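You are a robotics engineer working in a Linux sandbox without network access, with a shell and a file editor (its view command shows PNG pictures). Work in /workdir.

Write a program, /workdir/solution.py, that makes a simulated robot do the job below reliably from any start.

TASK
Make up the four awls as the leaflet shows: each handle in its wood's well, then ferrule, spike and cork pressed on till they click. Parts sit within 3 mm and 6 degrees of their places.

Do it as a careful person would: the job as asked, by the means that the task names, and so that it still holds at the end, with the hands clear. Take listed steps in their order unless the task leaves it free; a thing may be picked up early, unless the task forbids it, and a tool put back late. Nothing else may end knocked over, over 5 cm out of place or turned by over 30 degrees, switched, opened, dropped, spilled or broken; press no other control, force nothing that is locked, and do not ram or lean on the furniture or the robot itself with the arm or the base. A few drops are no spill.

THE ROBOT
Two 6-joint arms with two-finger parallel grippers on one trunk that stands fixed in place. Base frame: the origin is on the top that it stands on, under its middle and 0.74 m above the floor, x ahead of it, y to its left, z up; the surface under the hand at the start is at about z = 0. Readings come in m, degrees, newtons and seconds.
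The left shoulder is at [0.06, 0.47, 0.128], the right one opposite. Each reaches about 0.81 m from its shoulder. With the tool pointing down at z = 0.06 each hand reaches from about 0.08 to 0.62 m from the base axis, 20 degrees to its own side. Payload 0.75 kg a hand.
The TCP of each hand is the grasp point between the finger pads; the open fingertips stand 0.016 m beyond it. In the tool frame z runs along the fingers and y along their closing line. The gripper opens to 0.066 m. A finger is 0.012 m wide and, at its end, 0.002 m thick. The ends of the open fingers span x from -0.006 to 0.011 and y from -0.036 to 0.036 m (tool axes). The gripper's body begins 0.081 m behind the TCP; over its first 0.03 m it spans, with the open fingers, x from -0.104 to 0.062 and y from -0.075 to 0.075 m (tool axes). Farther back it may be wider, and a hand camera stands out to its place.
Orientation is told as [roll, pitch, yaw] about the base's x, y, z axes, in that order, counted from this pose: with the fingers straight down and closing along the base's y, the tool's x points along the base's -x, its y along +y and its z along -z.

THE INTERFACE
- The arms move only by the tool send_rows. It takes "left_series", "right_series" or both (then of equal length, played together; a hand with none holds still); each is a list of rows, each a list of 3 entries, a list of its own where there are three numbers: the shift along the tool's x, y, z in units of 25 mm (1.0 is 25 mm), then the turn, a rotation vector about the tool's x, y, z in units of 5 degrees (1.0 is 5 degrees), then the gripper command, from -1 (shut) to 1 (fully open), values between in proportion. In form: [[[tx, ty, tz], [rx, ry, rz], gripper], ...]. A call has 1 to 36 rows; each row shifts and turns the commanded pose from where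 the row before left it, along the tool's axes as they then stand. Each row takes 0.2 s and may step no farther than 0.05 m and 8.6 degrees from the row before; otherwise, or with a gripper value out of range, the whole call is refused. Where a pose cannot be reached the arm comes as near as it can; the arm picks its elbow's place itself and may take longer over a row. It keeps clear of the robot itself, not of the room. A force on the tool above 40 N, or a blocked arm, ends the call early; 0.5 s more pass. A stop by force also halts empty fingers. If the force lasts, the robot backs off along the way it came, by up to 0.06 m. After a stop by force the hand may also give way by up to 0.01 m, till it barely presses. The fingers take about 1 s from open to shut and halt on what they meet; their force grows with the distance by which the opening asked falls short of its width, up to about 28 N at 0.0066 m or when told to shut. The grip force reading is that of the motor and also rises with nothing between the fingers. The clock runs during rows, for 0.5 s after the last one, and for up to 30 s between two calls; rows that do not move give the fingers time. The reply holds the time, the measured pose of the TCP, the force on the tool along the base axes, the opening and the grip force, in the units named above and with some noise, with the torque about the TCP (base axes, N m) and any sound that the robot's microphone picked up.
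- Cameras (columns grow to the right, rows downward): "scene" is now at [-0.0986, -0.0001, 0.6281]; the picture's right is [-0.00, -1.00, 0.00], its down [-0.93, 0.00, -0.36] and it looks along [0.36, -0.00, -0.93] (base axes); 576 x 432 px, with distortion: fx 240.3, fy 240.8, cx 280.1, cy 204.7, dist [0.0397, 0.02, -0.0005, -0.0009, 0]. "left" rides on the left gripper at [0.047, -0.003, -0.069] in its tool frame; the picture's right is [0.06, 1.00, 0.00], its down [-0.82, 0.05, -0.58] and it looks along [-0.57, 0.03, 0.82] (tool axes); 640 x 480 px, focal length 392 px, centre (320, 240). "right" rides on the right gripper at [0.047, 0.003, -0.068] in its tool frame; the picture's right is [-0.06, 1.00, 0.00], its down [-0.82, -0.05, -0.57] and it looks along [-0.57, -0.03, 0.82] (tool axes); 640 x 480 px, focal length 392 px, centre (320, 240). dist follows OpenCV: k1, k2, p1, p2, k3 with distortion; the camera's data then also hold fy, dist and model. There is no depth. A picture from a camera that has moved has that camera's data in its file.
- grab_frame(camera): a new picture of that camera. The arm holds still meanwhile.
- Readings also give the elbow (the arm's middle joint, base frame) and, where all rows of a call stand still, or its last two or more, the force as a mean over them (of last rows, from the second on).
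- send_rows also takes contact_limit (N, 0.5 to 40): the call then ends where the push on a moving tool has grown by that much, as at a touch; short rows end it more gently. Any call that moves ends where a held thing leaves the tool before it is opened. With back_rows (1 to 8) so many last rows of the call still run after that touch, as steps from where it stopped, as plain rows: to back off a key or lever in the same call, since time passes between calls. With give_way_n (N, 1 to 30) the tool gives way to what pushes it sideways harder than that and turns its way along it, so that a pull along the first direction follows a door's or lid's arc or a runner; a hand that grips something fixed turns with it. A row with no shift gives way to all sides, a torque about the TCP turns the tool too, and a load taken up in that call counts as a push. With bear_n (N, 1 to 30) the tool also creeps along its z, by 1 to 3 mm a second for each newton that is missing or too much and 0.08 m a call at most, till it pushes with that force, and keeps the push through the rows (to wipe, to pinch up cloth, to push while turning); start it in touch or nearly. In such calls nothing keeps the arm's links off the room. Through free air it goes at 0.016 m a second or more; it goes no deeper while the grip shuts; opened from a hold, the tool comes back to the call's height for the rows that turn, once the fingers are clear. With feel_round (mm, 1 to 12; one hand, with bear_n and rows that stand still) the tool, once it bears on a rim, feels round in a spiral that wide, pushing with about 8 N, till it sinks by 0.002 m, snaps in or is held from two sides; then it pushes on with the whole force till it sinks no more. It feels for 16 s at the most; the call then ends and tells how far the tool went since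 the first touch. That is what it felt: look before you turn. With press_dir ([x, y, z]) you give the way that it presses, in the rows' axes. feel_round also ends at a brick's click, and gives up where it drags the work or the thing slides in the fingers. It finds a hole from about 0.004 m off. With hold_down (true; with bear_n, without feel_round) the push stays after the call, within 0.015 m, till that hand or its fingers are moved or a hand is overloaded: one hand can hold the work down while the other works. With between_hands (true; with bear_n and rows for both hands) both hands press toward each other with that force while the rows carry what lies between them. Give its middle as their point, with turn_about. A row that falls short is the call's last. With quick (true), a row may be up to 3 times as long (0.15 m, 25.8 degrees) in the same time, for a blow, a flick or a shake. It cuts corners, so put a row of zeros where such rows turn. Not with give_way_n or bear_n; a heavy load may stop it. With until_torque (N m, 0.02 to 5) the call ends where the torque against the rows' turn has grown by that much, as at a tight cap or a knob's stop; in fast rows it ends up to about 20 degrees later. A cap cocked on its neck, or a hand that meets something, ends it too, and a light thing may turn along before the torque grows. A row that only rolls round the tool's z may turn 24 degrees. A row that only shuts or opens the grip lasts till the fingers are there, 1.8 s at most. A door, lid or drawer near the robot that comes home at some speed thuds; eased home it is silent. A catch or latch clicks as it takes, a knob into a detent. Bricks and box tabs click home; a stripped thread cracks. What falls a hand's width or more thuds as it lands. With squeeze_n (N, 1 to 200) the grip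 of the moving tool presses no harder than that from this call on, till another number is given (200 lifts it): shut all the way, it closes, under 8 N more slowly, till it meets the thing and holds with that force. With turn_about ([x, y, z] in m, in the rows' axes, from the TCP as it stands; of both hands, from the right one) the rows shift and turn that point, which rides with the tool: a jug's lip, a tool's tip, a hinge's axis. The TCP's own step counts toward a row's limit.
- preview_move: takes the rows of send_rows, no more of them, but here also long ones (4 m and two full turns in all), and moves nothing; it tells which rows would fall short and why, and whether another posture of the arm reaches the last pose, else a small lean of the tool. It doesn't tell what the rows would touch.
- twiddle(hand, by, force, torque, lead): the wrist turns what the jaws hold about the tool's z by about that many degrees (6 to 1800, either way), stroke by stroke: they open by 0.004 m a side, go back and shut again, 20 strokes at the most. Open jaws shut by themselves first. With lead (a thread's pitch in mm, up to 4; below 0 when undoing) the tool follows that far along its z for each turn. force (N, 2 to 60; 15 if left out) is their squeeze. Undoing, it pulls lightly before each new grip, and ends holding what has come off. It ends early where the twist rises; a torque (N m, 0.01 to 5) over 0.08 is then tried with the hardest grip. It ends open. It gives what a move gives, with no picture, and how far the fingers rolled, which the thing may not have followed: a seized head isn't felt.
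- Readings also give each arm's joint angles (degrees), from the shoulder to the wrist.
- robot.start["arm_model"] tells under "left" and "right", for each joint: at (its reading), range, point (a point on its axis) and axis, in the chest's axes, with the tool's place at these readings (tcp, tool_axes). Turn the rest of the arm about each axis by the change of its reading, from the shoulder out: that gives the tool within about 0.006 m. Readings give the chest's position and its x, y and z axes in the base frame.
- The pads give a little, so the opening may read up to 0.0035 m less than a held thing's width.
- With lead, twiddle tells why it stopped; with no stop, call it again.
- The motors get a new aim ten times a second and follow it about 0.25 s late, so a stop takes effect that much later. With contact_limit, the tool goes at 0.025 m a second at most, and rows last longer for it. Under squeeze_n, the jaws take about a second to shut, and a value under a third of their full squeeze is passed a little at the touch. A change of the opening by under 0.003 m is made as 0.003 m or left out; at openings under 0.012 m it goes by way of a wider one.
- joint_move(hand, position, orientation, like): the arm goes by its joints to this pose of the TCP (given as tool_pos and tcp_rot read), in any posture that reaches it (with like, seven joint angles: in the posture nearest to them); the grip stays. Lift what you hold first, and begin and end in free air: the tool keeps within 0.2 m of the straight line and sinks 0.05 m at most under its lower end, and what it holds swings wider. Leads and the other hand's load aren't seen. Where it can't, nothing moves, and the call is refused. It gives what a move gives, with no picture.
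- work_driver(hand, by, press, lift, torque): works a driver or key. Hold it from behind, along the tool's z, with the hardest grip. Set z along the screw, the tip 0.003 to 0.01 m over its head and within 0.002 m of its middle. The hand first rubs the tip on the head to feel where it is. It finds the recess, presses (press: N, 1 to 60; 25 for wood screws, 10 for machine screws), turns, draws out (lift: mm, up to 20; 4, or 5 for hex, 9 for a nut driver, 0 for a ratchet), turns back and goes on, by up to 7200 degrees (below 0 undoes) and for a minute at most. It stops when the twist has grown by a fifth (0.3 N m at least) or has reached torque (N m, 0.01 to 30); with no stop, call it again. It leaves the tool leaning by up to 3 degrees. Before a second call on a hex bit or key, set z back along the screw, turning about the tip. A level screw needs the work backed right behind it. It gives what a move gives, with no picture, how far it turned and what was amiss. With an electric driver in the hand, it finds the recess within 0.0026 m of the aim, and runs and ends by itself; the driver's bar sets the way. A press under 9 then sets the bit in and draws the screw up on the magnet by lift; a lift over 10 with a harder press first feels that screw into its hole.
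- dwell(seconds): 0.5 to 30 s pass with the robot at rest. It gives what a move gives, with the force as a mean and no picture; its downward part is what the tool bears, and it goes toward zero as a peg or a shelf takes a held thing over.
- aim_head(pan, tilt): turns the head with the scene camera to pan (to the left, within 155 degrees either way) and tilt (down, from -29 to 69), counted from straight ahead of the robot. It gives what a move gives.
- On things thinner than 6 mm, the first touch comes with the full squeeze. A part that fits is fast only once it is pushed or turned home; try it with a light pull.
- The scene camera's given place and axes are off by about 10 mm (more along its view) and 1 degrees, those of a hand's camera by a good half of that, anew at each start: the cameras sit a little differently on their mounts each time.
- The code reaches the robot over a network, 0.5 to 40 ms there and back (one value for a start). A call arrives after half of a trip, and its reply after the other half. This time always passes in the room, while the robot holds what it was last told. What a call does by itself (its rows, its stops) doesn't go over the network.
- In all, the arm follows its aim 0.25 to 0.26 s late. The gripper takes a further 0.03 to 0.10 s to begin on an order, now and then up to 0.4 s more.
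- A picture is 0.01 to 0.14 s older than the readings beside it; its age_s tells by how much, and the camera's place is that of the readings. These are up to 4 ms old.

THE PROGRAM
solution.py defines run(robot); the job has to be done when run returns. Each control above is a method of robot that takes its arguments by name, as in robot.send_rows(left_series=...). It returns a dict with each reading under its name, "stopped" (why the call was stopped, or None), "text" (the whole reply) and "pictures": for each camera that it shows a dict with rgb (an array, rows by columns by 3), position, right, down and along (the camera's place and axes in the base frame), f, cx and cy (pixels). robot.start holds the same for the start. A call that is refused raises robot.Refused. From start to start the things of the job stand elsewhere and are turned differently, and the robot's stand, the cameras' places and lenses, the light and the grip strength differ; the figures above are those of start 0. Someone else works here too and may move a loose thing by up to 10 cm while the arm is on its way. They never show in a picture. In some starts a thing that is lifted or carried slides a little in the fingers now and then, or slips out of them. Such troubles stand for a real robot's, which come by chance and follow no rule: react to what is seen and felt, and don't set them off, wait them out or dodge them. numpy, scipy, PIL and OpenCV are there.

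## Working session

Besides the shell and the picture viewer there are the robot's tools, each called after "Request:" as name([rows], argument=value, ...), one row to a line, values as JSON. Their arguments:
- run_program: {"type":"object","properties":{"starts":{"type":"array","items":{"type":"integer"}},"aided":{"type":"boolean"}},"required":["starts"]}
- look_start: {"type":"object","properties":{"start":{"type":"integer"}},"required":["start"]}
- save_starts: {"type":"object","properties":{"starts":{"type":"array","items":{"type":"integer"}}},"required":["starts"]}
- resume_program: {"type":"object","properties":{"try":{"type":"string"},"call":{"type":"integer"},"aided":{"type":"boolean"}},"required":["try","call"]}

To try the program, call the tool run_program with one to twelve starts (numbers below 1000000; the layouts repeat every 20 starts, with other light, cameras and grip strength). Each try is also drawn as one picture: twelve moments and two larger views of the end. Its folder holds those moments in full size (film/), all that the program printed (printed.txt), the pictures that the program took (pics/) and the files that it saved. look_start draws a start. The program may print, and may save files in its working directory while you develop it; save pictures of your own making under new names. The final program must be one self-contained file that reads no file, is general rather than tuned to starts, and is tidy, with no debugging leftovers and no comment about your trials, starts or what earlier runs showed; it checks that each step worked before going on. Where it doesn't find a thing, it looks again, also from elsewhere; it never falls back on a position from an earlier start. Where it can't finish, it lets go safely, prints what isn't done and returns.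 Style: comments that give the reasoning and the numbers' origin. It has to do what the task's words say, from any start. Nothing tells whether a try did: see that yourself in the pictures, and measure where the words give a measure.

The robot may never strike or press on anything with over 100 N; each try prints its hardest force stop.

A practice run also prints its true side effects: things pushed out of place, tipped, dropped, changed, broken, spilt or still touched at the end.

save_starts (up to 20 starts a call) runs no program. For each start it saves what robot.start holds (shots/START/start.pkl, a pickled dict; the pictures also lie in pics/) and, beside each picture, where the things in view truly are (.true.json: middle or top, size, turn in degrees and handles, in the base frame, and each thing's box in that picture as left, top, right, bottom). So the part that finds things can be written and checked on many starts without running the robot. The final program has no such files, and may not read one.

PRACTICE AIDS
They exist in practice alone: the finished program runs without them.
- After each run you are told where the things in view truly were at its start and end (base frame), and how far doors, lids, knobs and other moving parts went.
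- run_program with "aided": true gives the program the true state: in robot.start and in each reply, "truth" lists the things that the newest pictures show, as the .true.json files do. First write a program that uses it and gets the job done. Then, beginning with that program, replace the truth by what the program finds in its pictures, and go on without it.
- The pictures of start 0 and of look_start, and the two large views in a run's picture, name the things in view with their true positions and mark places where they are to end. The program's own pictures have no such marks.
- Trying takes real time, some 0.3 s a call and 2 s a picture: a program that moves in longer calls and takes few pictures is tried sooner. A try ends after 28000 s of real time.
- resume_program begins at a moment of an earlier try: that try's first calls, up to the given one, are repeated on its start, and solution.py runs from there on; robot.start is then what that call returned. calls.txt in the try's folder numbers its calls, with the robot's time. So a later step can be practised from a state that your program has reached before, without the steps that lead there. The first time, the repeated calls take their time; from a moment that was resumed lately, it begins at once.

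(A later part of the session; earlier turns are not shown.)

```bash
cd /workdir && cat src/h_plan.py
```

```text
# ---------------------------------------------------------------- planning grips

# The point of the pads that meets a part's axis: 4 mm from the tips, which then clear the table
# when they take a lying cork.
PAD, TIP = np.array([[3, 0, 12], [3, 0, 16.4]]) * MM
SLANTS = np.radians(np.arange(-150, 151, 5))  # of the fingers against a part's axis
SPINS = pose(R=about(Z, np.radians(np.arange(0, 360, 10))))  # of the hand round that axis
HOVER = 5 * MM  # a part is lined up this far above where it enters
DRAG_OPENING = 0.038  # a cork measures 29 mm across its corners
SOFT_LIMITS = np.radians([4, 12, 12, 12, 12, 12])  # joints are better kept this far inside their limits
RELAY = 3.5  # the cost of setting a part down and taking it again

# Which arm takes a part, and at what pose; ways lists the stops that may follow, each with what it leaves to pay.
Plan = namedtuple("Plan", "part arm T ways")


class Stop(Body):
    """A place for a part: its pose there, in the frame of what it then sits in, and whether it is to stay."""

    def __init__(self, kind, T, parent=None, final=False, wood=None, spins=SPINS):
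        super().__init__(kind.shape, T, parent)
        self.depth = kind.entry - kind.home if parent else 0
        self.final, self.wood, self.spins = final, wood, spins

    @property
    def mouth(self):
        """Where the part's foot enters."""
        return apply(self.world, UP * self.depth)


def holds(station, slants=SLANTS, point=PAD):
    """Tool poses, in a part's frame, that put a point of the tool on its axis."""
    R = attitude(0, slants)
    return pose(station * UP - (R @ np.asarray(point)[..., None])[..., 0], R)


def off_table(T, opening):
    """Tool poses, raised where need be for the fingertips (10 by 2 mm) to clear the table."""
    lowest = apply(T, TIP)[..., 2] - np.abs(T[..., 2, :2]) @ [5 * MM, opening / 2 + 2 * MM]
    return shifted(T, np.maximum(0, 0.8 * MM - lowest)[..., None] * UP)


def way_back(T):
    """The empty hand comes and goes midway between straight up and the camera's line of sight, so
    that the place stays in view."""
    return unit(UP + T[..., :3, :3] @ [0.57, 0, -0.82])


def way_in(T):
    """From where a held part comes to hover over its place; it stays short of the next awl."""
    return 0.045 * UP + 0.025 * unit(T[..., :3, :3] @ [0.57, 0, -0.82]) * [1, 1, 0]


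class Planner:
    """Chooses arm, grip and way for a part. Most parts go straight to their awl. Where no arm reaches
    both places, or a lying part points the wrong way, it is set down in between and taken again."""

    def __init__(self, bench):
        self.bench, self.room, self.arms = bench, bench.room, bench.arms
        self.failed = []  # arm and tool pose of each attempt that has not worked

    def rate(self, arm, kind, stop, hold, opening, skip):
        """For each hold: the cost of the best tool pose that gives it at the stop, and that pose. The closing line
        stays within 11 degrees of level. Leaning more than some 60 degrees, the wrist cannot line a part up."""
        T = off_table(stop.world @ stop.spins @ hold[:, None], opening)
        lean, roll = np.arctan2(-T[..., 2, 0], -T[..., 2, 2]), np.abs(T[..., 2, 1])
        cost = (lean / ((35 if stop.parent else 55) * DEG)) ** 2 + (roll / 0.2) ** 2
        cost[(roll > 0.2) | (lean < -62 * DEG) | (lean > 66 * DEG)] = np.inf
        cost[cost < np.inf] += self.rate_poses(arm, kind, stop, T[cost < np.inf], opening, skip)
        return cost.min(1), T[np.arange(len(hold)), cost.argmin(1)]

    def rate_poses(self, arm, kind, stop, T, opening, skip):
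        """What counts against tool poses and the ways to them: joints near their limits, little room, a hidden stop,
        and likeness to an attempt that has failed."""
        rise = (stop.depth + HOVER) * UP
        way = np.stack([T] + [shifted(T, d) for d in (0.03 * way_back(T), 0.09 * way_back(T), rise, rise + way_in(T))])
        q = arm.solve(way)
        spare = arm.spare(q).min(0)
        cost = 1.5 * (np.maximum(0, 1 - spare / SOFT_LIMITS) ** 2).sum(-1) + 0.2 * (q[0, :, 5] / 2) ** 2
        usable = (spare.min(-1) > 0) & (np.ptp(q, axis=0).max(-1) < 45 * DEG)
        gap = np.where(usable, 1.0, 0)
        for angles in q:
            usable = gap > 1 * MM
            if not usable.any():
                return np.inf
            gap[usable] = np.minimum(gap[usable], self.room.clearance(arm, angles[usable], opening, skip, landing=True))
        eyes = apply(way[1:3, usable].reshape(-1, 4, 4), arm.camera.T[:3, 3])
        target = apply(stop.world, kind.middle if stop.parent is None else UP * max(stop.depth + 2 * MM, kind.middle[2]))
        for body in self.room.fixtures + self.bench.parts:
            if body not in skip and length(body.world[:3, 3] - target) < 0.25:
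                cost[usable] += body.hides(target, eyes).reshape(2, -1).sum(0)
        for used, before in self.failed:
            alike = (used is arm) * np.exp(-2 * ((T - before)[:, :3, :3] ** 2).sum((1, 2)))
            cost += (length((T - before)[:, :3, 3]) < 0.025) * (0.4 + 1.5 * alike)
        return cost + np.where(gap > 1 * MM, 3 * np.maximum(0, 1 - gap / 0.016) ** 2, np.inf)

    def rate_stop(self, arm, part, stop, hold):
        return self.rate(arm, part.kind, stop, hold, part.kind.opening, self.bench.company(stop.parent) + [part])

    def elbow_room(self, part, spots):
        """How far spots on the table are from the robot, the furniture and the other parts."""
        balls = np.vstack([self.room.robot_balls(None, False)] + [other.balls(other.world) for other in self.bench.parts if other is not part])
        gaps = [(length(spots[..., None, :2] - balls[:, :2]) - balls[:, 3]).min(-1)]
        for body in self.room.solids:
            gaps += [solid.distance(apply(inverse(body.world), spots * [1, 1, 0] + 0.01 * UP)) for solid in body.shape.solids]
        return np.min(gaps, axis=0)

    def resting(self, part):
        """The stop at which a part is now. Close to a wall it is taken 3 mm off its middle; shutting draws it away."""
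        if part.parent:
            return Stop(part.kind, part.T, part.parent)
        shifts = np.vstack([np.zeros(3), 3 * MM * heading(np.radians(np.arange(0, 360, 30)))])
        return Stop(part.kind, shifted(part.T, shifts[np.minimum(self.elbow_room(part, part.middle + shifts), 0.018).argmax()]))

    def relays(self, part, goals):
        """Where a part may be set down on its way: a spike in another handle or the block, the others on free table."""
        kind = part.kind
        if kind is SPIKES:
            stops = [Stop(kind, pose(UP * kind.home), handle) for handle in self.bench.wanting(kind)]
            stops += [Stop(kind, pose(hole), block) for block in self.bench.of_kind(HOLDER) for hole in BLOCK_HOLES]
            taken = self.bench.of_kind(SPIKES) + goals
            return [stop for stop in stops if all(length(stop.world[:3, 3] - other.world[:3, 3]) > 0.015 for other in taken)]
        spots = np.pad(grid(np.arange(0.1, 0.5, 0.0125), np.arange(-0.35, 0.4, 0.0125)), ((0, 0), (0, 1)))
        free = self.elbow_room(part, spots)
        # Roomy spots near the middle, where both arms reach, come first; each further one keeps its distance.
        cost, stops = length(spots - [0.24, 0, 0]) + 3 * np.maximum(0, 0.06 - free) + 9 * (free < 0.035), []
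        for count in range(18 if kind is CORKS else 8):
            spot = spots[cost.argmin()]
            cost += 9 * (length(spots - spot) < 0.04 + 0.004 * count)
            if count < 8:
                stops.append(Stop(kind, pose(spot), spins=SPINS[::2]))
            if kind is CORKS:
                stops += [Stop(kind, kind.on_side(spot, a), spins=SPINS[::18]) for a in np.radians(np.arange(15 * (count % 2), 360, 30))]
        return stops

    def prospects(self, parts, others, ends):
        """Shortest ways from where the parts are, through other stops. ends tells, by goal and stop, what it costs to be left
        there. Returns what is then still to pay by goal and stop, and by part, goal, arm and hold; and the tool poses."""
        stops = [(part, self.resting(part)) for part in parts] + [(parts[0], stop) for stop in others]
        rated = [[self.rate_stop(arm, part, stop, holds(part.kind.station)) for arm in self.arms] for part, stop in stops]
        costs, poses = (np.array([[entry[k] for entry in both] for both in rated]) for k in (0, 1))
        remains, count = ends, len(parts)
        for _ in range(3):
            in_hand = (costs + remains[..., None, None])[:, count:].min(1, initial=np.inf)
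            remains = np.minimum(ends, RELAY + (costs + in_hand[:, None]).min((2, 3)))
        return remains, costs[:count, None] + in_hand, poses[:count]

    def choose_grip(self, parts, goals, early):
        """Pairs like parts with goals so that all of them cost least, and returns the plan for the cheapest pair; it has no
        arm if none is within reach. Early means that the spikes, which will be in the way, have yet to go on: then there
        is a plan only for a part that had better be moved before."""
        unsuited = np.where([[goal.wood == part.wood for goal in goals] for part in parts], 0, np.inf)
        now = future = list(self.bench.parts)
        if early:
            future = [part for part in now if part.kind is not SPIKES]
            future += [Part(kind, pose(UP * kind.home), goal.parent) for goal in goals for kind in (SPIKES, CORKS)]
        for relayed in (False, True):
            stops = (self.relays(parts[0], goals) if relayed else []) + goals
            self.bench.parts[:] = future
            remains, totals, poses = self.prospects(parts, stops, np.where(np.eye(len(parts + stops))[-len(goals):], 0, np.inf))
            self.bench.parts[:] = now
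            if early and relayed:
                stops, later = stops[:-len(goals)], remains[:, :-len(goals)]
                remains, totals, poses = self.prospects(parts, stops, later - (np.arange(later.shape[1]) < len(parts)))
            costs = remains[:, :len(parts)].T + unsuited
            pairs = list(zip(*linear_sum_assignment(np.minimum(costs, 100))))
            if max(costs[pair] for pair in pairs) < 2 * RELAY + 2:
                break
        note('costs', np.minimum(costs - RELAY, 99).ravel(), len(stops))  #D
        if early:
            pairs = [(p, g) for p, g in pairs if relayed and (costs[p, g] == np.inf or costs[p, g] < later[g, p] - 1.01)]
            if not pairs:
                return None
        p, g = min(pairs, key=lambda pair: totals[pair].min() + unsuited[pair])
        a, h = np.unravel_index(totals[p, g].argmin(), totals.shape[2:])
        note('plan', parts[p].kind.name, parts[p].middle / MM, self.arms[a].side, '%.2f' % totals[p, g].min(), 5 * h - 150, 'to', goals[g].world[:2, 3] / MM)  #D
        if costs[p, g] == np.inf:
            return Plan(parts[p], None, None, [])
        return Plan(parts[p], self.arms[a], poses[p, a, h], list(zip(remains[g, len(parts):], stops)))

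    def choose_stop(self, arm, ways):
        """Where the held part goes next, as it really sits in the fingers, and the tool's pose there. If none of the
        planned ways will do, it is set down at any relay."""
        part, best = arm.held, (np.inf,)
        hold = inverse(part.T)
        hold = pose(R=about(Z, np.pi / 2 - azimuth_of(hold[:3, 1]))) @ hold  # so that one spin is exactly level
        for remains, stop in sorted(ways + [(10 * RELAY, stop) for stop in self.relays(part, [])], key=lambda way: way[0]):
            if remains < best[0]:
                [cost], [T] = self.rate_stop(arm, part, stop, hold[None])
                if cost + remains < best[0]:
                    best = cost + remains, stop, T
        if best[0] == np.inf:
            raise Setback("there was no place within reach for the " + part.kind.name)
        note('stop', best[1].final, best[1].world[:3, 3] / MM, best[1].world[:3, 2], '%.2f' % best[0], 'q', arm.solve(best[2]) / DEG)  #D
        return best[1:]

    def choose_drag(self, part):
        """A cork that cannot be taken by its flanks is pinched any way round, and drawn along the table to where it can
        be taken however it then points. Returns the arm, its pose at the cork, and the shift."""
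        kind, middle = part.kind, apply(self.resting(part).T, part.kind.middle)
        pinches = []
        for arm in self.arms:
            for spin in SPINS:
                costs, T = self.rate(arm, kind, Stop(kind, pose(middle), spins=spin[None]), holds(0), DRAG_OPENING, [part])
                pinches += [(costs[k], arm, T[k]) for k in costs.argsort()[:3] if costs[k] < np.inf]
        pinches.sort(key=lambda pinch: pinch[0])
        best = (np.inf,)
        for distance, azimuth in grid((0.02, 0.04, 0.07, 0.1), np.radians(np.arange(0, 360, 30))):
            path = np.linspace(0.3, 1, 6)[:, None] * distance * heading(azimuth)
            if self.elbow_room(part, middle + path).min() < 0.016:
                continue
            lying = [Stop(kind, kind.on_side(middle + path[-1], azimuth_of(part.T[:3, 2]) + a)) for a in np.radians([0, 45, 90, 135])]
            after = 2 * np.mean([min(5, *(self.rate_stop(arm, part, stop, holds(kind.station))[0].min() for arm in self.arms)) for stop in lying])
            for cost, arm, T in pinches:
                if cost + after + 10 * distance >= best[0]:
                    break
                q = arm.solve(shifted(T, path))
                if arm.spare(q).min() > 0 and self.room.clearance(arm, q, DRAG_OPENING, [part], landing=True).min() > 3 * MM:
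                    best = cost + after + 10 * distance, arm, T, path[-1]
        if best[0] == np.inf:
            raise Setback(f"the {kind.name} was out of reach")
        note('drag', best[1].side, best[0], best[2][:3, 2], best[3] / MM)  #D
        return best[1:]

    def choose_press(self, part):
        """The arm, tool pose, point of the tool and opening for pressing a part home. The pads alone would
        slip: so the fingertips bear on a ferrule's rim (astride the tenon) or on a cork's top, and a
        spike is pinched where it tapers."""
        kind, slants = part.kind, SLANTS[np.abs(SLANTS) < 60 * DEG]
        point = np.outer(4 * np.tanh(slants / (3 * DEG)), [MM, 0, 0]) + TIP  # the tips' lower edge
        station, opening = kind.shape.height + 1 * MM, 13.2 * MM if kind is FERRULES else 4 * MM
        if kind is SPIKES:
            point, station, opening = np.tile(PAD, (len(slants), 1)), 83 * MM, kind.opening
        stop, options = Stop(kind, pose(UP * kind.home), part.parent), []
        stop.depth = 0
        for arm in self.arms:
            cost, T = self.rate(arm, kind, stop, holds(station, slants, point), opening, self.bench.company(part.parent))
            cost += 0.3 * np.abs(arm.solve(T) - arm.q).max(1)
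            options.append((cost.min(), arm, T[cost.argmin()], point[cost.argmin()], opening))
            note('press plan', arm.side, cost.min(), slants[cost.argmin()] / DEG)  #D
        best = min(options, key=lambda option: option[0])
        if best[0] == np.inf:
            raise Setback(f"the {kind.name} could not be reached for pressing")
        return best[1:]
```

```bash
cd /workdir && cat src/e_room.py; sed -n 215,420p src/c_vision.py
```

```text
# ---------------------------------------------------------------- obstacles and paths

def edge_points(corners, pairs, spacing):
    return np.vstack([segment(corners[a], corners[b], int(length(corners[a] - corners[b]) / spacing) + 2, 0, 1)[0]
                      for a, b in pairs])


BOX_EDGES = [(a, a + bit) for bit in (1, 2, 4) for a in range(8) if not a & bit]
# The gripper's body, measured in one hand's pictures of the other: a bar that carries the fingers, and a block
# that stands out opposite the camera.
PALM = [Convex(box_corners(*ends) * MM) for ends in (((-35, -75, -151), (32, 75, -77)), ((-106, -25, -151), (0, 25, -88)))]
PALM_POINTS = np.unique(np.vstack([edge_points(box.corners, BOX_EDGES, 0.04) for box in PALM]).round(5), axis=0)
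# A finger as a wedge from its tip to the body; y counts from the pad.
FINGER = Convex(np.array([[x, y, z] for xs, ys, z in (((-3, 9), (0, 2), 16.4), ((-38, 31), (0, 40), -77))
                          for x in xs for y in ys]) * MM)
FINGER_POINTS = np.unique(edge_points(FINGER.corners, [(0, 4), (1, 5), (2, 6), (3, 7)], 0.012).round(5), axis=0)


class Room:
    """Everything that an arm can run into: solids (bodies made of convex pieces) and balls."""

    def __init__(self, arms, fixtures, parts):
        self.arms, self.fixtures, self.parts = arms, fixtures, parts

    @property
    def solids(self):
        return self.fixtures + [part for part in self.parts if not len(part.kind.balls)]

    @staticmethod
    def links(arm, q):
        """Balls along the forearm, at the wrist and round the camera: centres and radii."""
        _, elbow, wrist = arm.chain.frames(q + arm.errors[:6])
        centres = [elbow + (wrist - elbow) * k for k in np.linspace(0, 1, 7)]
        centres += [apply(arm.pose_at(q), p) for p in ([0, 0, -0.16], [0.052, 0, -0.078])]
        return np.stack(centres, -2), np.r_[np.full(8, 0.055), 0.02]

    def robot_balls(self, arm, other_arm=True):
        """The head's mast, the arms' bases and the other arm, as (x, y, z, radius)."""
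        balls = [[0, 0, 0.015, 0.055]] + [[-0.13 * z, 0, z, 0.048] for z in np.arange(0.05, 0.6, 0.04)]
        for other in self.arms:
            balls += [[*other.chain.shoulder[:2], z, radius] for z, radius in ((-0.03, 0.115), (0.05, 0.075), (0.12, 0.08))]
            if other is not arm and other_arm:
                balls += [*np.column_stack(self.links(other, other.q)), [*apply(other.hand.T, [-0.02, 0, -0.08]), 0.14]]
        return np.array(balls)

    def outer_points(self, arm, T, opening, load):
        """Balls on the fingers, the palm (which counts as 3 mm larger) and the load: centres and radii."""
        fingers = np.vstack([(FINGER_POINTS + [0, opening / 2, 0]) * [1, side, 1] for side in (1, -1)])
        own = np.vstack([np.c_[fingers, np.zeros(len(fingers))], np.c_[PALM_POINTS, np.full(len(PALM_POINTS), 3 * MM)], load])
        return apply(T, own[:, :3]), own[:, 3]

    def clearance(self, arm, q, opening, skip=(), landing=False):
        """The least distance between the arm, at each of these angles, and anything but skip. A landing is
        planned ahead: the other arm will have made way, and fingers and load may near the table."""
        T = arm.pose_at(q)
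        balls = np.vstack([self.robot_balls(arm, not landing)]
                          + [part.balls(part.world) for part in self.parts if part not in skip and part is not arm.held])
        load = arm.held.balls(arm.held.T) if arm.held and not landing else np.zeros((0, 4))
        own, links = self.outer_points(arm, T, opening, load), self.links(arm, q)
        points, radii = np.concatenate([own[0], links[0]], 1), np.r_[own[1], links[1]]
        gaps = [(points[..., 2] - radii)[:, 2 * len(FINGER_POINTS) if landing else 0:]]
        # Only what comes near the box round all the points can matter.
        lo, hi = points.min(0).min(0), points.max(0).max(0)
        balls = balls[length(np.clip(balls[:, :3], lo, hi) - balls[:, :3]) < balls[:, 3] + 0.11]
        for body in self.solids:
            for solid in body.shape.solids if body not in skip else []:
                planes = solid.planes @ inverse(body.world)
                if (box_corners(lo, hi) @ planes[:, :3].T + planes[:, 3]).min(0).max() < 0.11:
                    gaps.append((planes[:, :3] @ points.reshape(-1, 3).T + planes[:, 3:]).max(0).reshape(len(q), -1) - radii)
        rounded = slice(len(own[1]) - len(load), None)
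        between = cdist(points[:, rounded].reshape(-1, 3), balls[:, :3]).reshape(*points[:, rounded].shape[:2], len(balls)) - balls[:, 3]
        local = apply(inverse(T), balls[:, :3])
        local[..., 1] = np.abs(local[..., 1])
        gaps += [between.min(2, initial=1) - radii[rounded], FINGER.distance(local - [0, opening / 2, 0]) - balls[:, 3]]
        gaps += [box.distance(local) - balls[:, 3] - 3 * MM for box in PALM]
        return np.min([gap.min(1, initial=1) for gap in gaps], axis=0)

    def route(self, arm, goal):
        """Corners of a path to the goal angles. Swinging the shoulder back lifts the hand nearly straight
        up and is possible in any posture, so paths rise that way, cross over and come down again."""
        def raised(q, angle):
            return q - np.array([0, min(angle * DEG, q[1] - arm.LOW[1]), 0, 0, 0, 0])

        def tightness(corners):
            """By how much the path falls short of 25 mm clearance, and of a height at which it passes over
            any loose thing (0.1 m at most) that has not been seen; near its ends, less will do."""
            q = np.vstack([np.linspace(a, b, int(np.abs(b - a).max() / (1.5 * DEG)) + 2) for a, b in zip(corners, corners[1:])])
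            T, gap = arm.pose_at(q), self.clearance(arm, q, arm.opening)
            points, radii = self.outer_points(arm, T, arm.opening, arm.held.balls(arm.held.T) if arm.held else np.zeros((0, 4)))
            height, tcp = (points[..., 2] - radii).min(1), T[:, :3, 3]
            wanted = np.min([gap[end] + 0.15 * length(tcp - tcp[end]) for end in (0, -1)], axis=0)
            lofty = np.min([height[end] + length((tcp - tcp[end])[:, :2]) for end in (0, -1)], axis=0)
            return max((np.minimum(wanted, 0.025) - gap).max(), (np.minimum(lofty, 0.11) - height).max() / 2)

        rises = sorted(((a, b) for a in (0, 6, 13, 22, 34) for b in (0, 6, 13, 22, 34)), key=sum)
        routes = [[raised(arm.q, a), raised(goal, b)] for a, b in rises]
        drawn_in = [np.r_[q[0], np.radians([-25, 110]), (arm.q[3:] + goal[3:]) / 2] for q in (arm.q, goal)]
        routes += [[raised(arm.q, a), *drawn_in, raised(goal, b)] for a, b in rises if a and b]
        best = None
        for corners in routes:
            corners = [arm.q] + [b for a, b in zip([arm.q, *corners], [*corners, goal]) if np.abs(b - a).max() > 1e-6]
            short = tightness(corners) if len(corners) > 1 else 0
            if best is None or short < best[0] - 1 * MM:
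                best = short, corners[1:]
            if short < 2 * MM:
                break
        if best[0] > 12 * MM:
            raise Setback("there was no free path")
        return best[1]

    def travel(self, arm, goal):
        """Takes the hand to a pose by a free path, after the other arm has made way."""
        for other in self.arms:
            if other is not arm and np.abs(other.q - self.home(other)).max() > 8 * DEG:
                self.park(other)
        arm.correct(None)
        arm.swing(self.route(arm, arm.solve(goal)) or [arm.q])
        arm.get_in_step()

    @staticmethod
    def home(arm):
        """Drawn in before its own shoulder, clear of the other arm's work and of the head's view."""
        return arm.chain.solve(pose(arm.chain.shoulder + [0.2, 0, 0.14], attitude(0, 0)))

    def park(self, arm):
        arm.correct(None)
        arm.swing(self.route(arm, self.home(arm)) or [arm.q])
    def world(self):
        return self.T if self.parent is None else self.parent.world @ self.T

    @world.setter
    def world(self, T):
        self.T = T if self.parent is None else inverse(self.parent.world) @ T

    def rides_on(self, other):
        return self is other or (self.parent is not None and self.parent.rides_on(other))

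    def hides(self, eye, points):
        back = inverse(self.world)
        return self.shape.hides(apply(back, eye), apply(back, points))


def camera_pose(shot):
    return pose(shot["position"], nearest_rotation(np.transpose([shot["right"], shot["down"], shot["along"]])))


class Picture:
    """A picture, freed of lens distortion, and the body that is its camera."""

    def __init__(self, shot, camera):
        self.camera, self.f = camera, shot["f"]
        self.centre = np.array([shot["cx"], shot["cy"]]) - 0.5  # pixel middles have whole numbers
        rgb = np.ascontiguousarray(shot["rgb"])
        if "dist" in shot:
            lens, plain = (np.array([[self.f, 0, self.centre[0]], [0, fy, self.centre[1]], [0, 0, 1]])
                           for fy in (shot["fy"], self.f))
            rgb = cv2.undistort(rgb, lens, np.asarray(shot["dist"], float), None, plain)
        self.rgb = rgb.astype(np.float32)
        self.size = np.array(rgb.shape[1::-1])

    @property
    def eye(self):
        return self.camera.world[:3, 3]

    def project(self, points):
        """Pixels and depths of points in the world."""
        x = apply(inverse(self.camera.world), points)
        return x[..., :2] / np.maximum(x[..., 2:], 1e-3) * self.f + self.centre, x[..., 2]

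    def rays(self, pixels):
        xy = (np.asarray(pixels, float) - self.centre) / self.f
        return np.concatenate([xy, np.ones_like(xy[..., :1])], -1) @ self.camera.world[:3, :3].T

    def on_level(self, pixels, z):
        rays = self.rays(pixels)
        return self.eye + rays * (z - self.eye[2]) / rays[..., 2:]

    def inside(self, pixels, border=4):
        return ((pixels > border) & (pixels < self.size - 1 - border)).all(-1)

    def sample(self, pixels, image=None):
        pixels = pixels.astype(np.float32)
        return cv2.remap(self.rgb if image is None else image, pixels[..., 0], pixels[..., 1],
                         cv2.INTER_LINEAR, borderMode=cv2.BORDER_REPLICATE)

    def silhouette(self, shape, T, corner, size):
        """A mask of the shape at this pose, in a window of the picture."""
        mask = np.zeros(size[::-1], np.uint8)
        for piece in shape.pieces:
            pixels = np.round((self.project(apply(T, piece))[0] - corner) * 16).astype(np.int32)
            cv2.fillConvexPoly(mask, cv2.convexHull(pixels), 1, shift=4)
        return mask

    def outline(self, body, blockers):
        """The body's edge points in view: world places, pixels, normals in the picture, the pixels
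        that each moves along its normal for a shift in the world, and the colour steps."""
        T = body.world
        points, normals, steps = body.shape.outline(apply(inverse(T), self.eye))
        points, normals = apply(T, points), normals @ T[:3, :3].T
        pixels, depth = self.project(points)
        keep = self.inside(pixels) & (depth > 0.02)
        for other in blockers:
            if other is not body and keep.any():
                # An edge within 2 pixels of something nearer is as good as hidden.
                aside = normals[keep] * (2 * depth[keep, None] / self.f)
                keep[keep] = ~(other.hides(self.eye, points[keep] + aside) | other.hides(self.eye, points[keep] - aside))
        flat = (normals @ self.camera.world[:3, :3])[:, :2]
        gain = normals * (self.f / (np.maximum(depth, 1e-3) * (np.linalg.norm(flat, axis=1) + 1e-9)))[:, None]
        return points[keep], pixels[keep], unit(flat)[keep], gain[keep], steps[keep]

    def edges(self, pixels, normals, steps, reach):
        """How far along each normal the edge lies, and its contrast against the local brightness."""
        s = np.arange(-2 * round(reach) - 5, 2 * round(reach) + 6) / 2
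        line = pixels[:, None] + s[:, None] * normals[:, None]
        along = np.c_[-normals[:, 1], normals[:, 0]][:, None]
        cut = sum(self.sample(line + k * along) for k in (-1, 0, 1)) / 3
        slope = 2 * gaussian_filter1d(cut, 1.4, axis=1, order=1)
        known = steps.any(1)[:, None]
        rise = np.where(known, np.einsum("nkc,nc->nk", slope, steps), np.linalg.norm(slope, axis=2))
        contrast = rise / (gaussian_filter1d(cut.mean(2), 4, axis=1) + 20)
        peak = (rise[:, 4:-4] >= rise[:, 3:-5]) & (rise[:, 4:-4] > rise[:, 5:-3])
        # Beyond a clear contrast, nearness counts for more than strength.
        merit = np.where(peak, np.tanh(contrast[:, 4:-4] / 0.12), 0) * np.exp(-0.5 * (s[4:-4] / (0.8 * reach)) ** 2)
        k, i = merit.argmax(1) + 4, np.arange(len(pixels))
        a, b, c = rise[i, k - 1], rise[i, k], rise[i, k + 1]
        offset = s[k] + 0.5 * np.clip(0.5 * (a - c) / np.minimum(a - 2 * b + c, -1e-6), -1, 1)
        return offset, np.where(merit.max(1) > 0, contrast[i, k], 0)

    def gradients(self, blur):
        smooth = np.log(cv2.GaussianBlur(self.rgb, (0, 0), blur) + 20)
        return np.stack([cv2.Sobel(smooth, cv2.CV_32F, *d) / 8 for d in ((1, 0), (0, 1))], 2) * blur

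    def search(self, body, blockers, reach, variants=(None,), blur=1.5):
        """Slides the body's outline over the picture, for each of some poses of it. Returns the
        best score (0 to 1) and the world pose that goes with it."""
        field, kept, best = self.gradients(blur), body.T, (-1.0, body.world)
        stride = max(1, int(blur))
        grid = np.arange(-(int(reach) // stride), int(reach) // stride + 1) * stride
        shifts = np.stack(np.meshgrid(grid, grid), -1).reshape(-1, 2)
        for variant in variants:
            if variant is not None:
                body.world = variant
            points, pixels, normals, _, steps = self.outline(body, blockers)
            if len(points) >= 12:
                pick = np.linspace(0, len(points) - 1, min(len(points), 120)).astype(int)
                at = np.clip(np.round(pixels[pick]).astype(int) + shifts[:, None], 0, self.size - 1)
                slope = field[at[..., 1], at[..., 0]]
                nx, ny = normals[pick].T[:, :, None].astype(np.float32)
                across = slope[..., 0, :] * nx + slope[..., 1, :] * ny
                if steps.any():
                    rise = (across * steps[pick].astype(np.float32)).sum(2)
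                else:
                    lengthwise = slope[..., 1, :] * nx - slope[..., 0, :] * ny
                    rise = np.linalg.norm(across, axis=2) - np.linalg.norm(lengthwise, axis=2)
                score = np.tanh(rise / 0.08).mean(1) * (1 - 0.15 * (shifts ** 2).sum(1) / (reach ** 2 + 1))
                if score.max() > best[0]:
                    middle, depth = self.project(points.mean(0))
                    moved = (self.rays(middle + shifts[score.argmax()]) - self.rays(middle)) * depth
                    best = score.max(), shifted(body.world, moved)
            body.T = kept
        return best


def carry(offset):
    """Turns a twist about one point into the same motion about a point that lies offset from it."""
    A = np.eye(6)
    A[:3, 3:] = np.cross(np.eye(3), offset).T
    return A


def spread(shift, tilt, axes=np.eye(3), pivot=np.zeros(3)):
    """Inverse covariance of a body's twist, from standard deviations (mm, degrees) along these axes
    that hold for a pivot, given as an offset from the body's origin."""
    info = np.zeros((6, 6))
    info[:3, :3] = axes @ np.diag(1 / (np.broadcast_to(shift, 3) * MM) ** 2) @ axes.T
    info[3:, 3:] = axes @ np.diag(1 / (np.broadcast_to(tilt, 3) * DEG) ** 2) @ axes.T
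    return carry(pivot).T @ info @ carry(pivot)


# Of an outline's points in view: the share that lie on an edge, their number, and how exactly they lie there (0 to 1).
Quality = namedtuple("Quality", "share count closeness")


def fit(views, free, blockers, reaches=(6, 4, 3, 2, 2)):
    """Moves bodies until their outlines lie on the edges in the pictures.

    views: (picture, body) pairs. free: (body, expected world pose, inverse covariance) for each
    body that may move, hands included. Returns the quality of each view, and the covariance of all the twists."""
    bodies = [body for body, _, _ in free]
    expected = [T if body.parent is None else inverse(body.parent.world) @ T for body, T, _ in free]
    size = 6 * len(free)
    swell = np.zeros(len(views))  # blur and gloss make an outline look a little fat or thin
    for reach in reaches:
        prior = np.diag(np.r_[np.zeros(size), np.full(len(views), 1 / 0.3 ** 2)])
        pull = np.r_[np.zeros(size), -swell]
        for k, (body, _, info) in enumerate(free):
            prior[6 * k:6 * k + 6, 6 * k:6 * k + 6] = info
            goal = expected[k] if body.parent is None else body.parent.world @ expected[k]
            pull[6 * k:6 * k + 6] = twist_to(body.world, goal)
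        rows, misses, weights, quality = [np.zeros((0, len(pull)))], [[]], [[]], []
        for v, (picture, body) in enumerate(views):
            points, pixels, normals, gain, steps = picture.outline(body, blockers)
            if len(points) < 6:
                quality.append(Quality(0.0, 0, 0.0))
                continue
            miss, contrast = picture.edges(pixels + swell[v] * normals, normals, steps, reach)
            J = np.zeros((len(points), len(pull)))
            J[:, size + v] = 1
            for k, mover in enumerate(bodies):
                sign = int(body.rides_on(mover)) - int(picture.camera.rides_on(mover))
                if sign:
                    J[:, 6 * k:6 * k + 6] = sign * np.c_[gain, np.cross(points - mover.world[:3, 3], gain)]
            found = (contrast > 0.025) & (np.abs(miss) < 1.0)
            quality.append(Quality(found.mean(), len(found), (found * np.exp(-(miss / 0.7) ** 2)).mean()))
            rows.append(J)
            misses.append(miss)
            # Neighbouring points err alike, so a view counts as a limited number of 0.35 pixel each.
            weights.append(np.clip((contrast - 0.015) / 0.05, 0, 1) * min(1, body.shape.trust / len(points)) / 0.35 ** 2)
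        J, miss, weight = np.vstack(rows), np.concatenate(misses), np.concatenate(weights)
        step = np.zeros(len(pull))
        for width in reach * np.array([1.0, 0.6, 0.4, 0.25, 0.25]):
            w = weight / (1 + ((miss - J @ step) / width) ** 2) ** 2
            normal = prior + J.T @ (J * w[:, None])
            step = np.linalg.solve(normal, prior @ pull + J.T @ (w * miss))
        moved = [nudged(body.world, step[6 * k:6 * k + 6]) for k, body in enumerate(bodies)]
        moved = [T if body.parent is None else inverse(body.parent.world) @ T for body, T in zip(bodies, moved)]
        for body, T in zip(bodies, moved):
            body.T = T
        swell += step[size:]
    return quality, np.linalg.inv(normal)[:size, :size]
```

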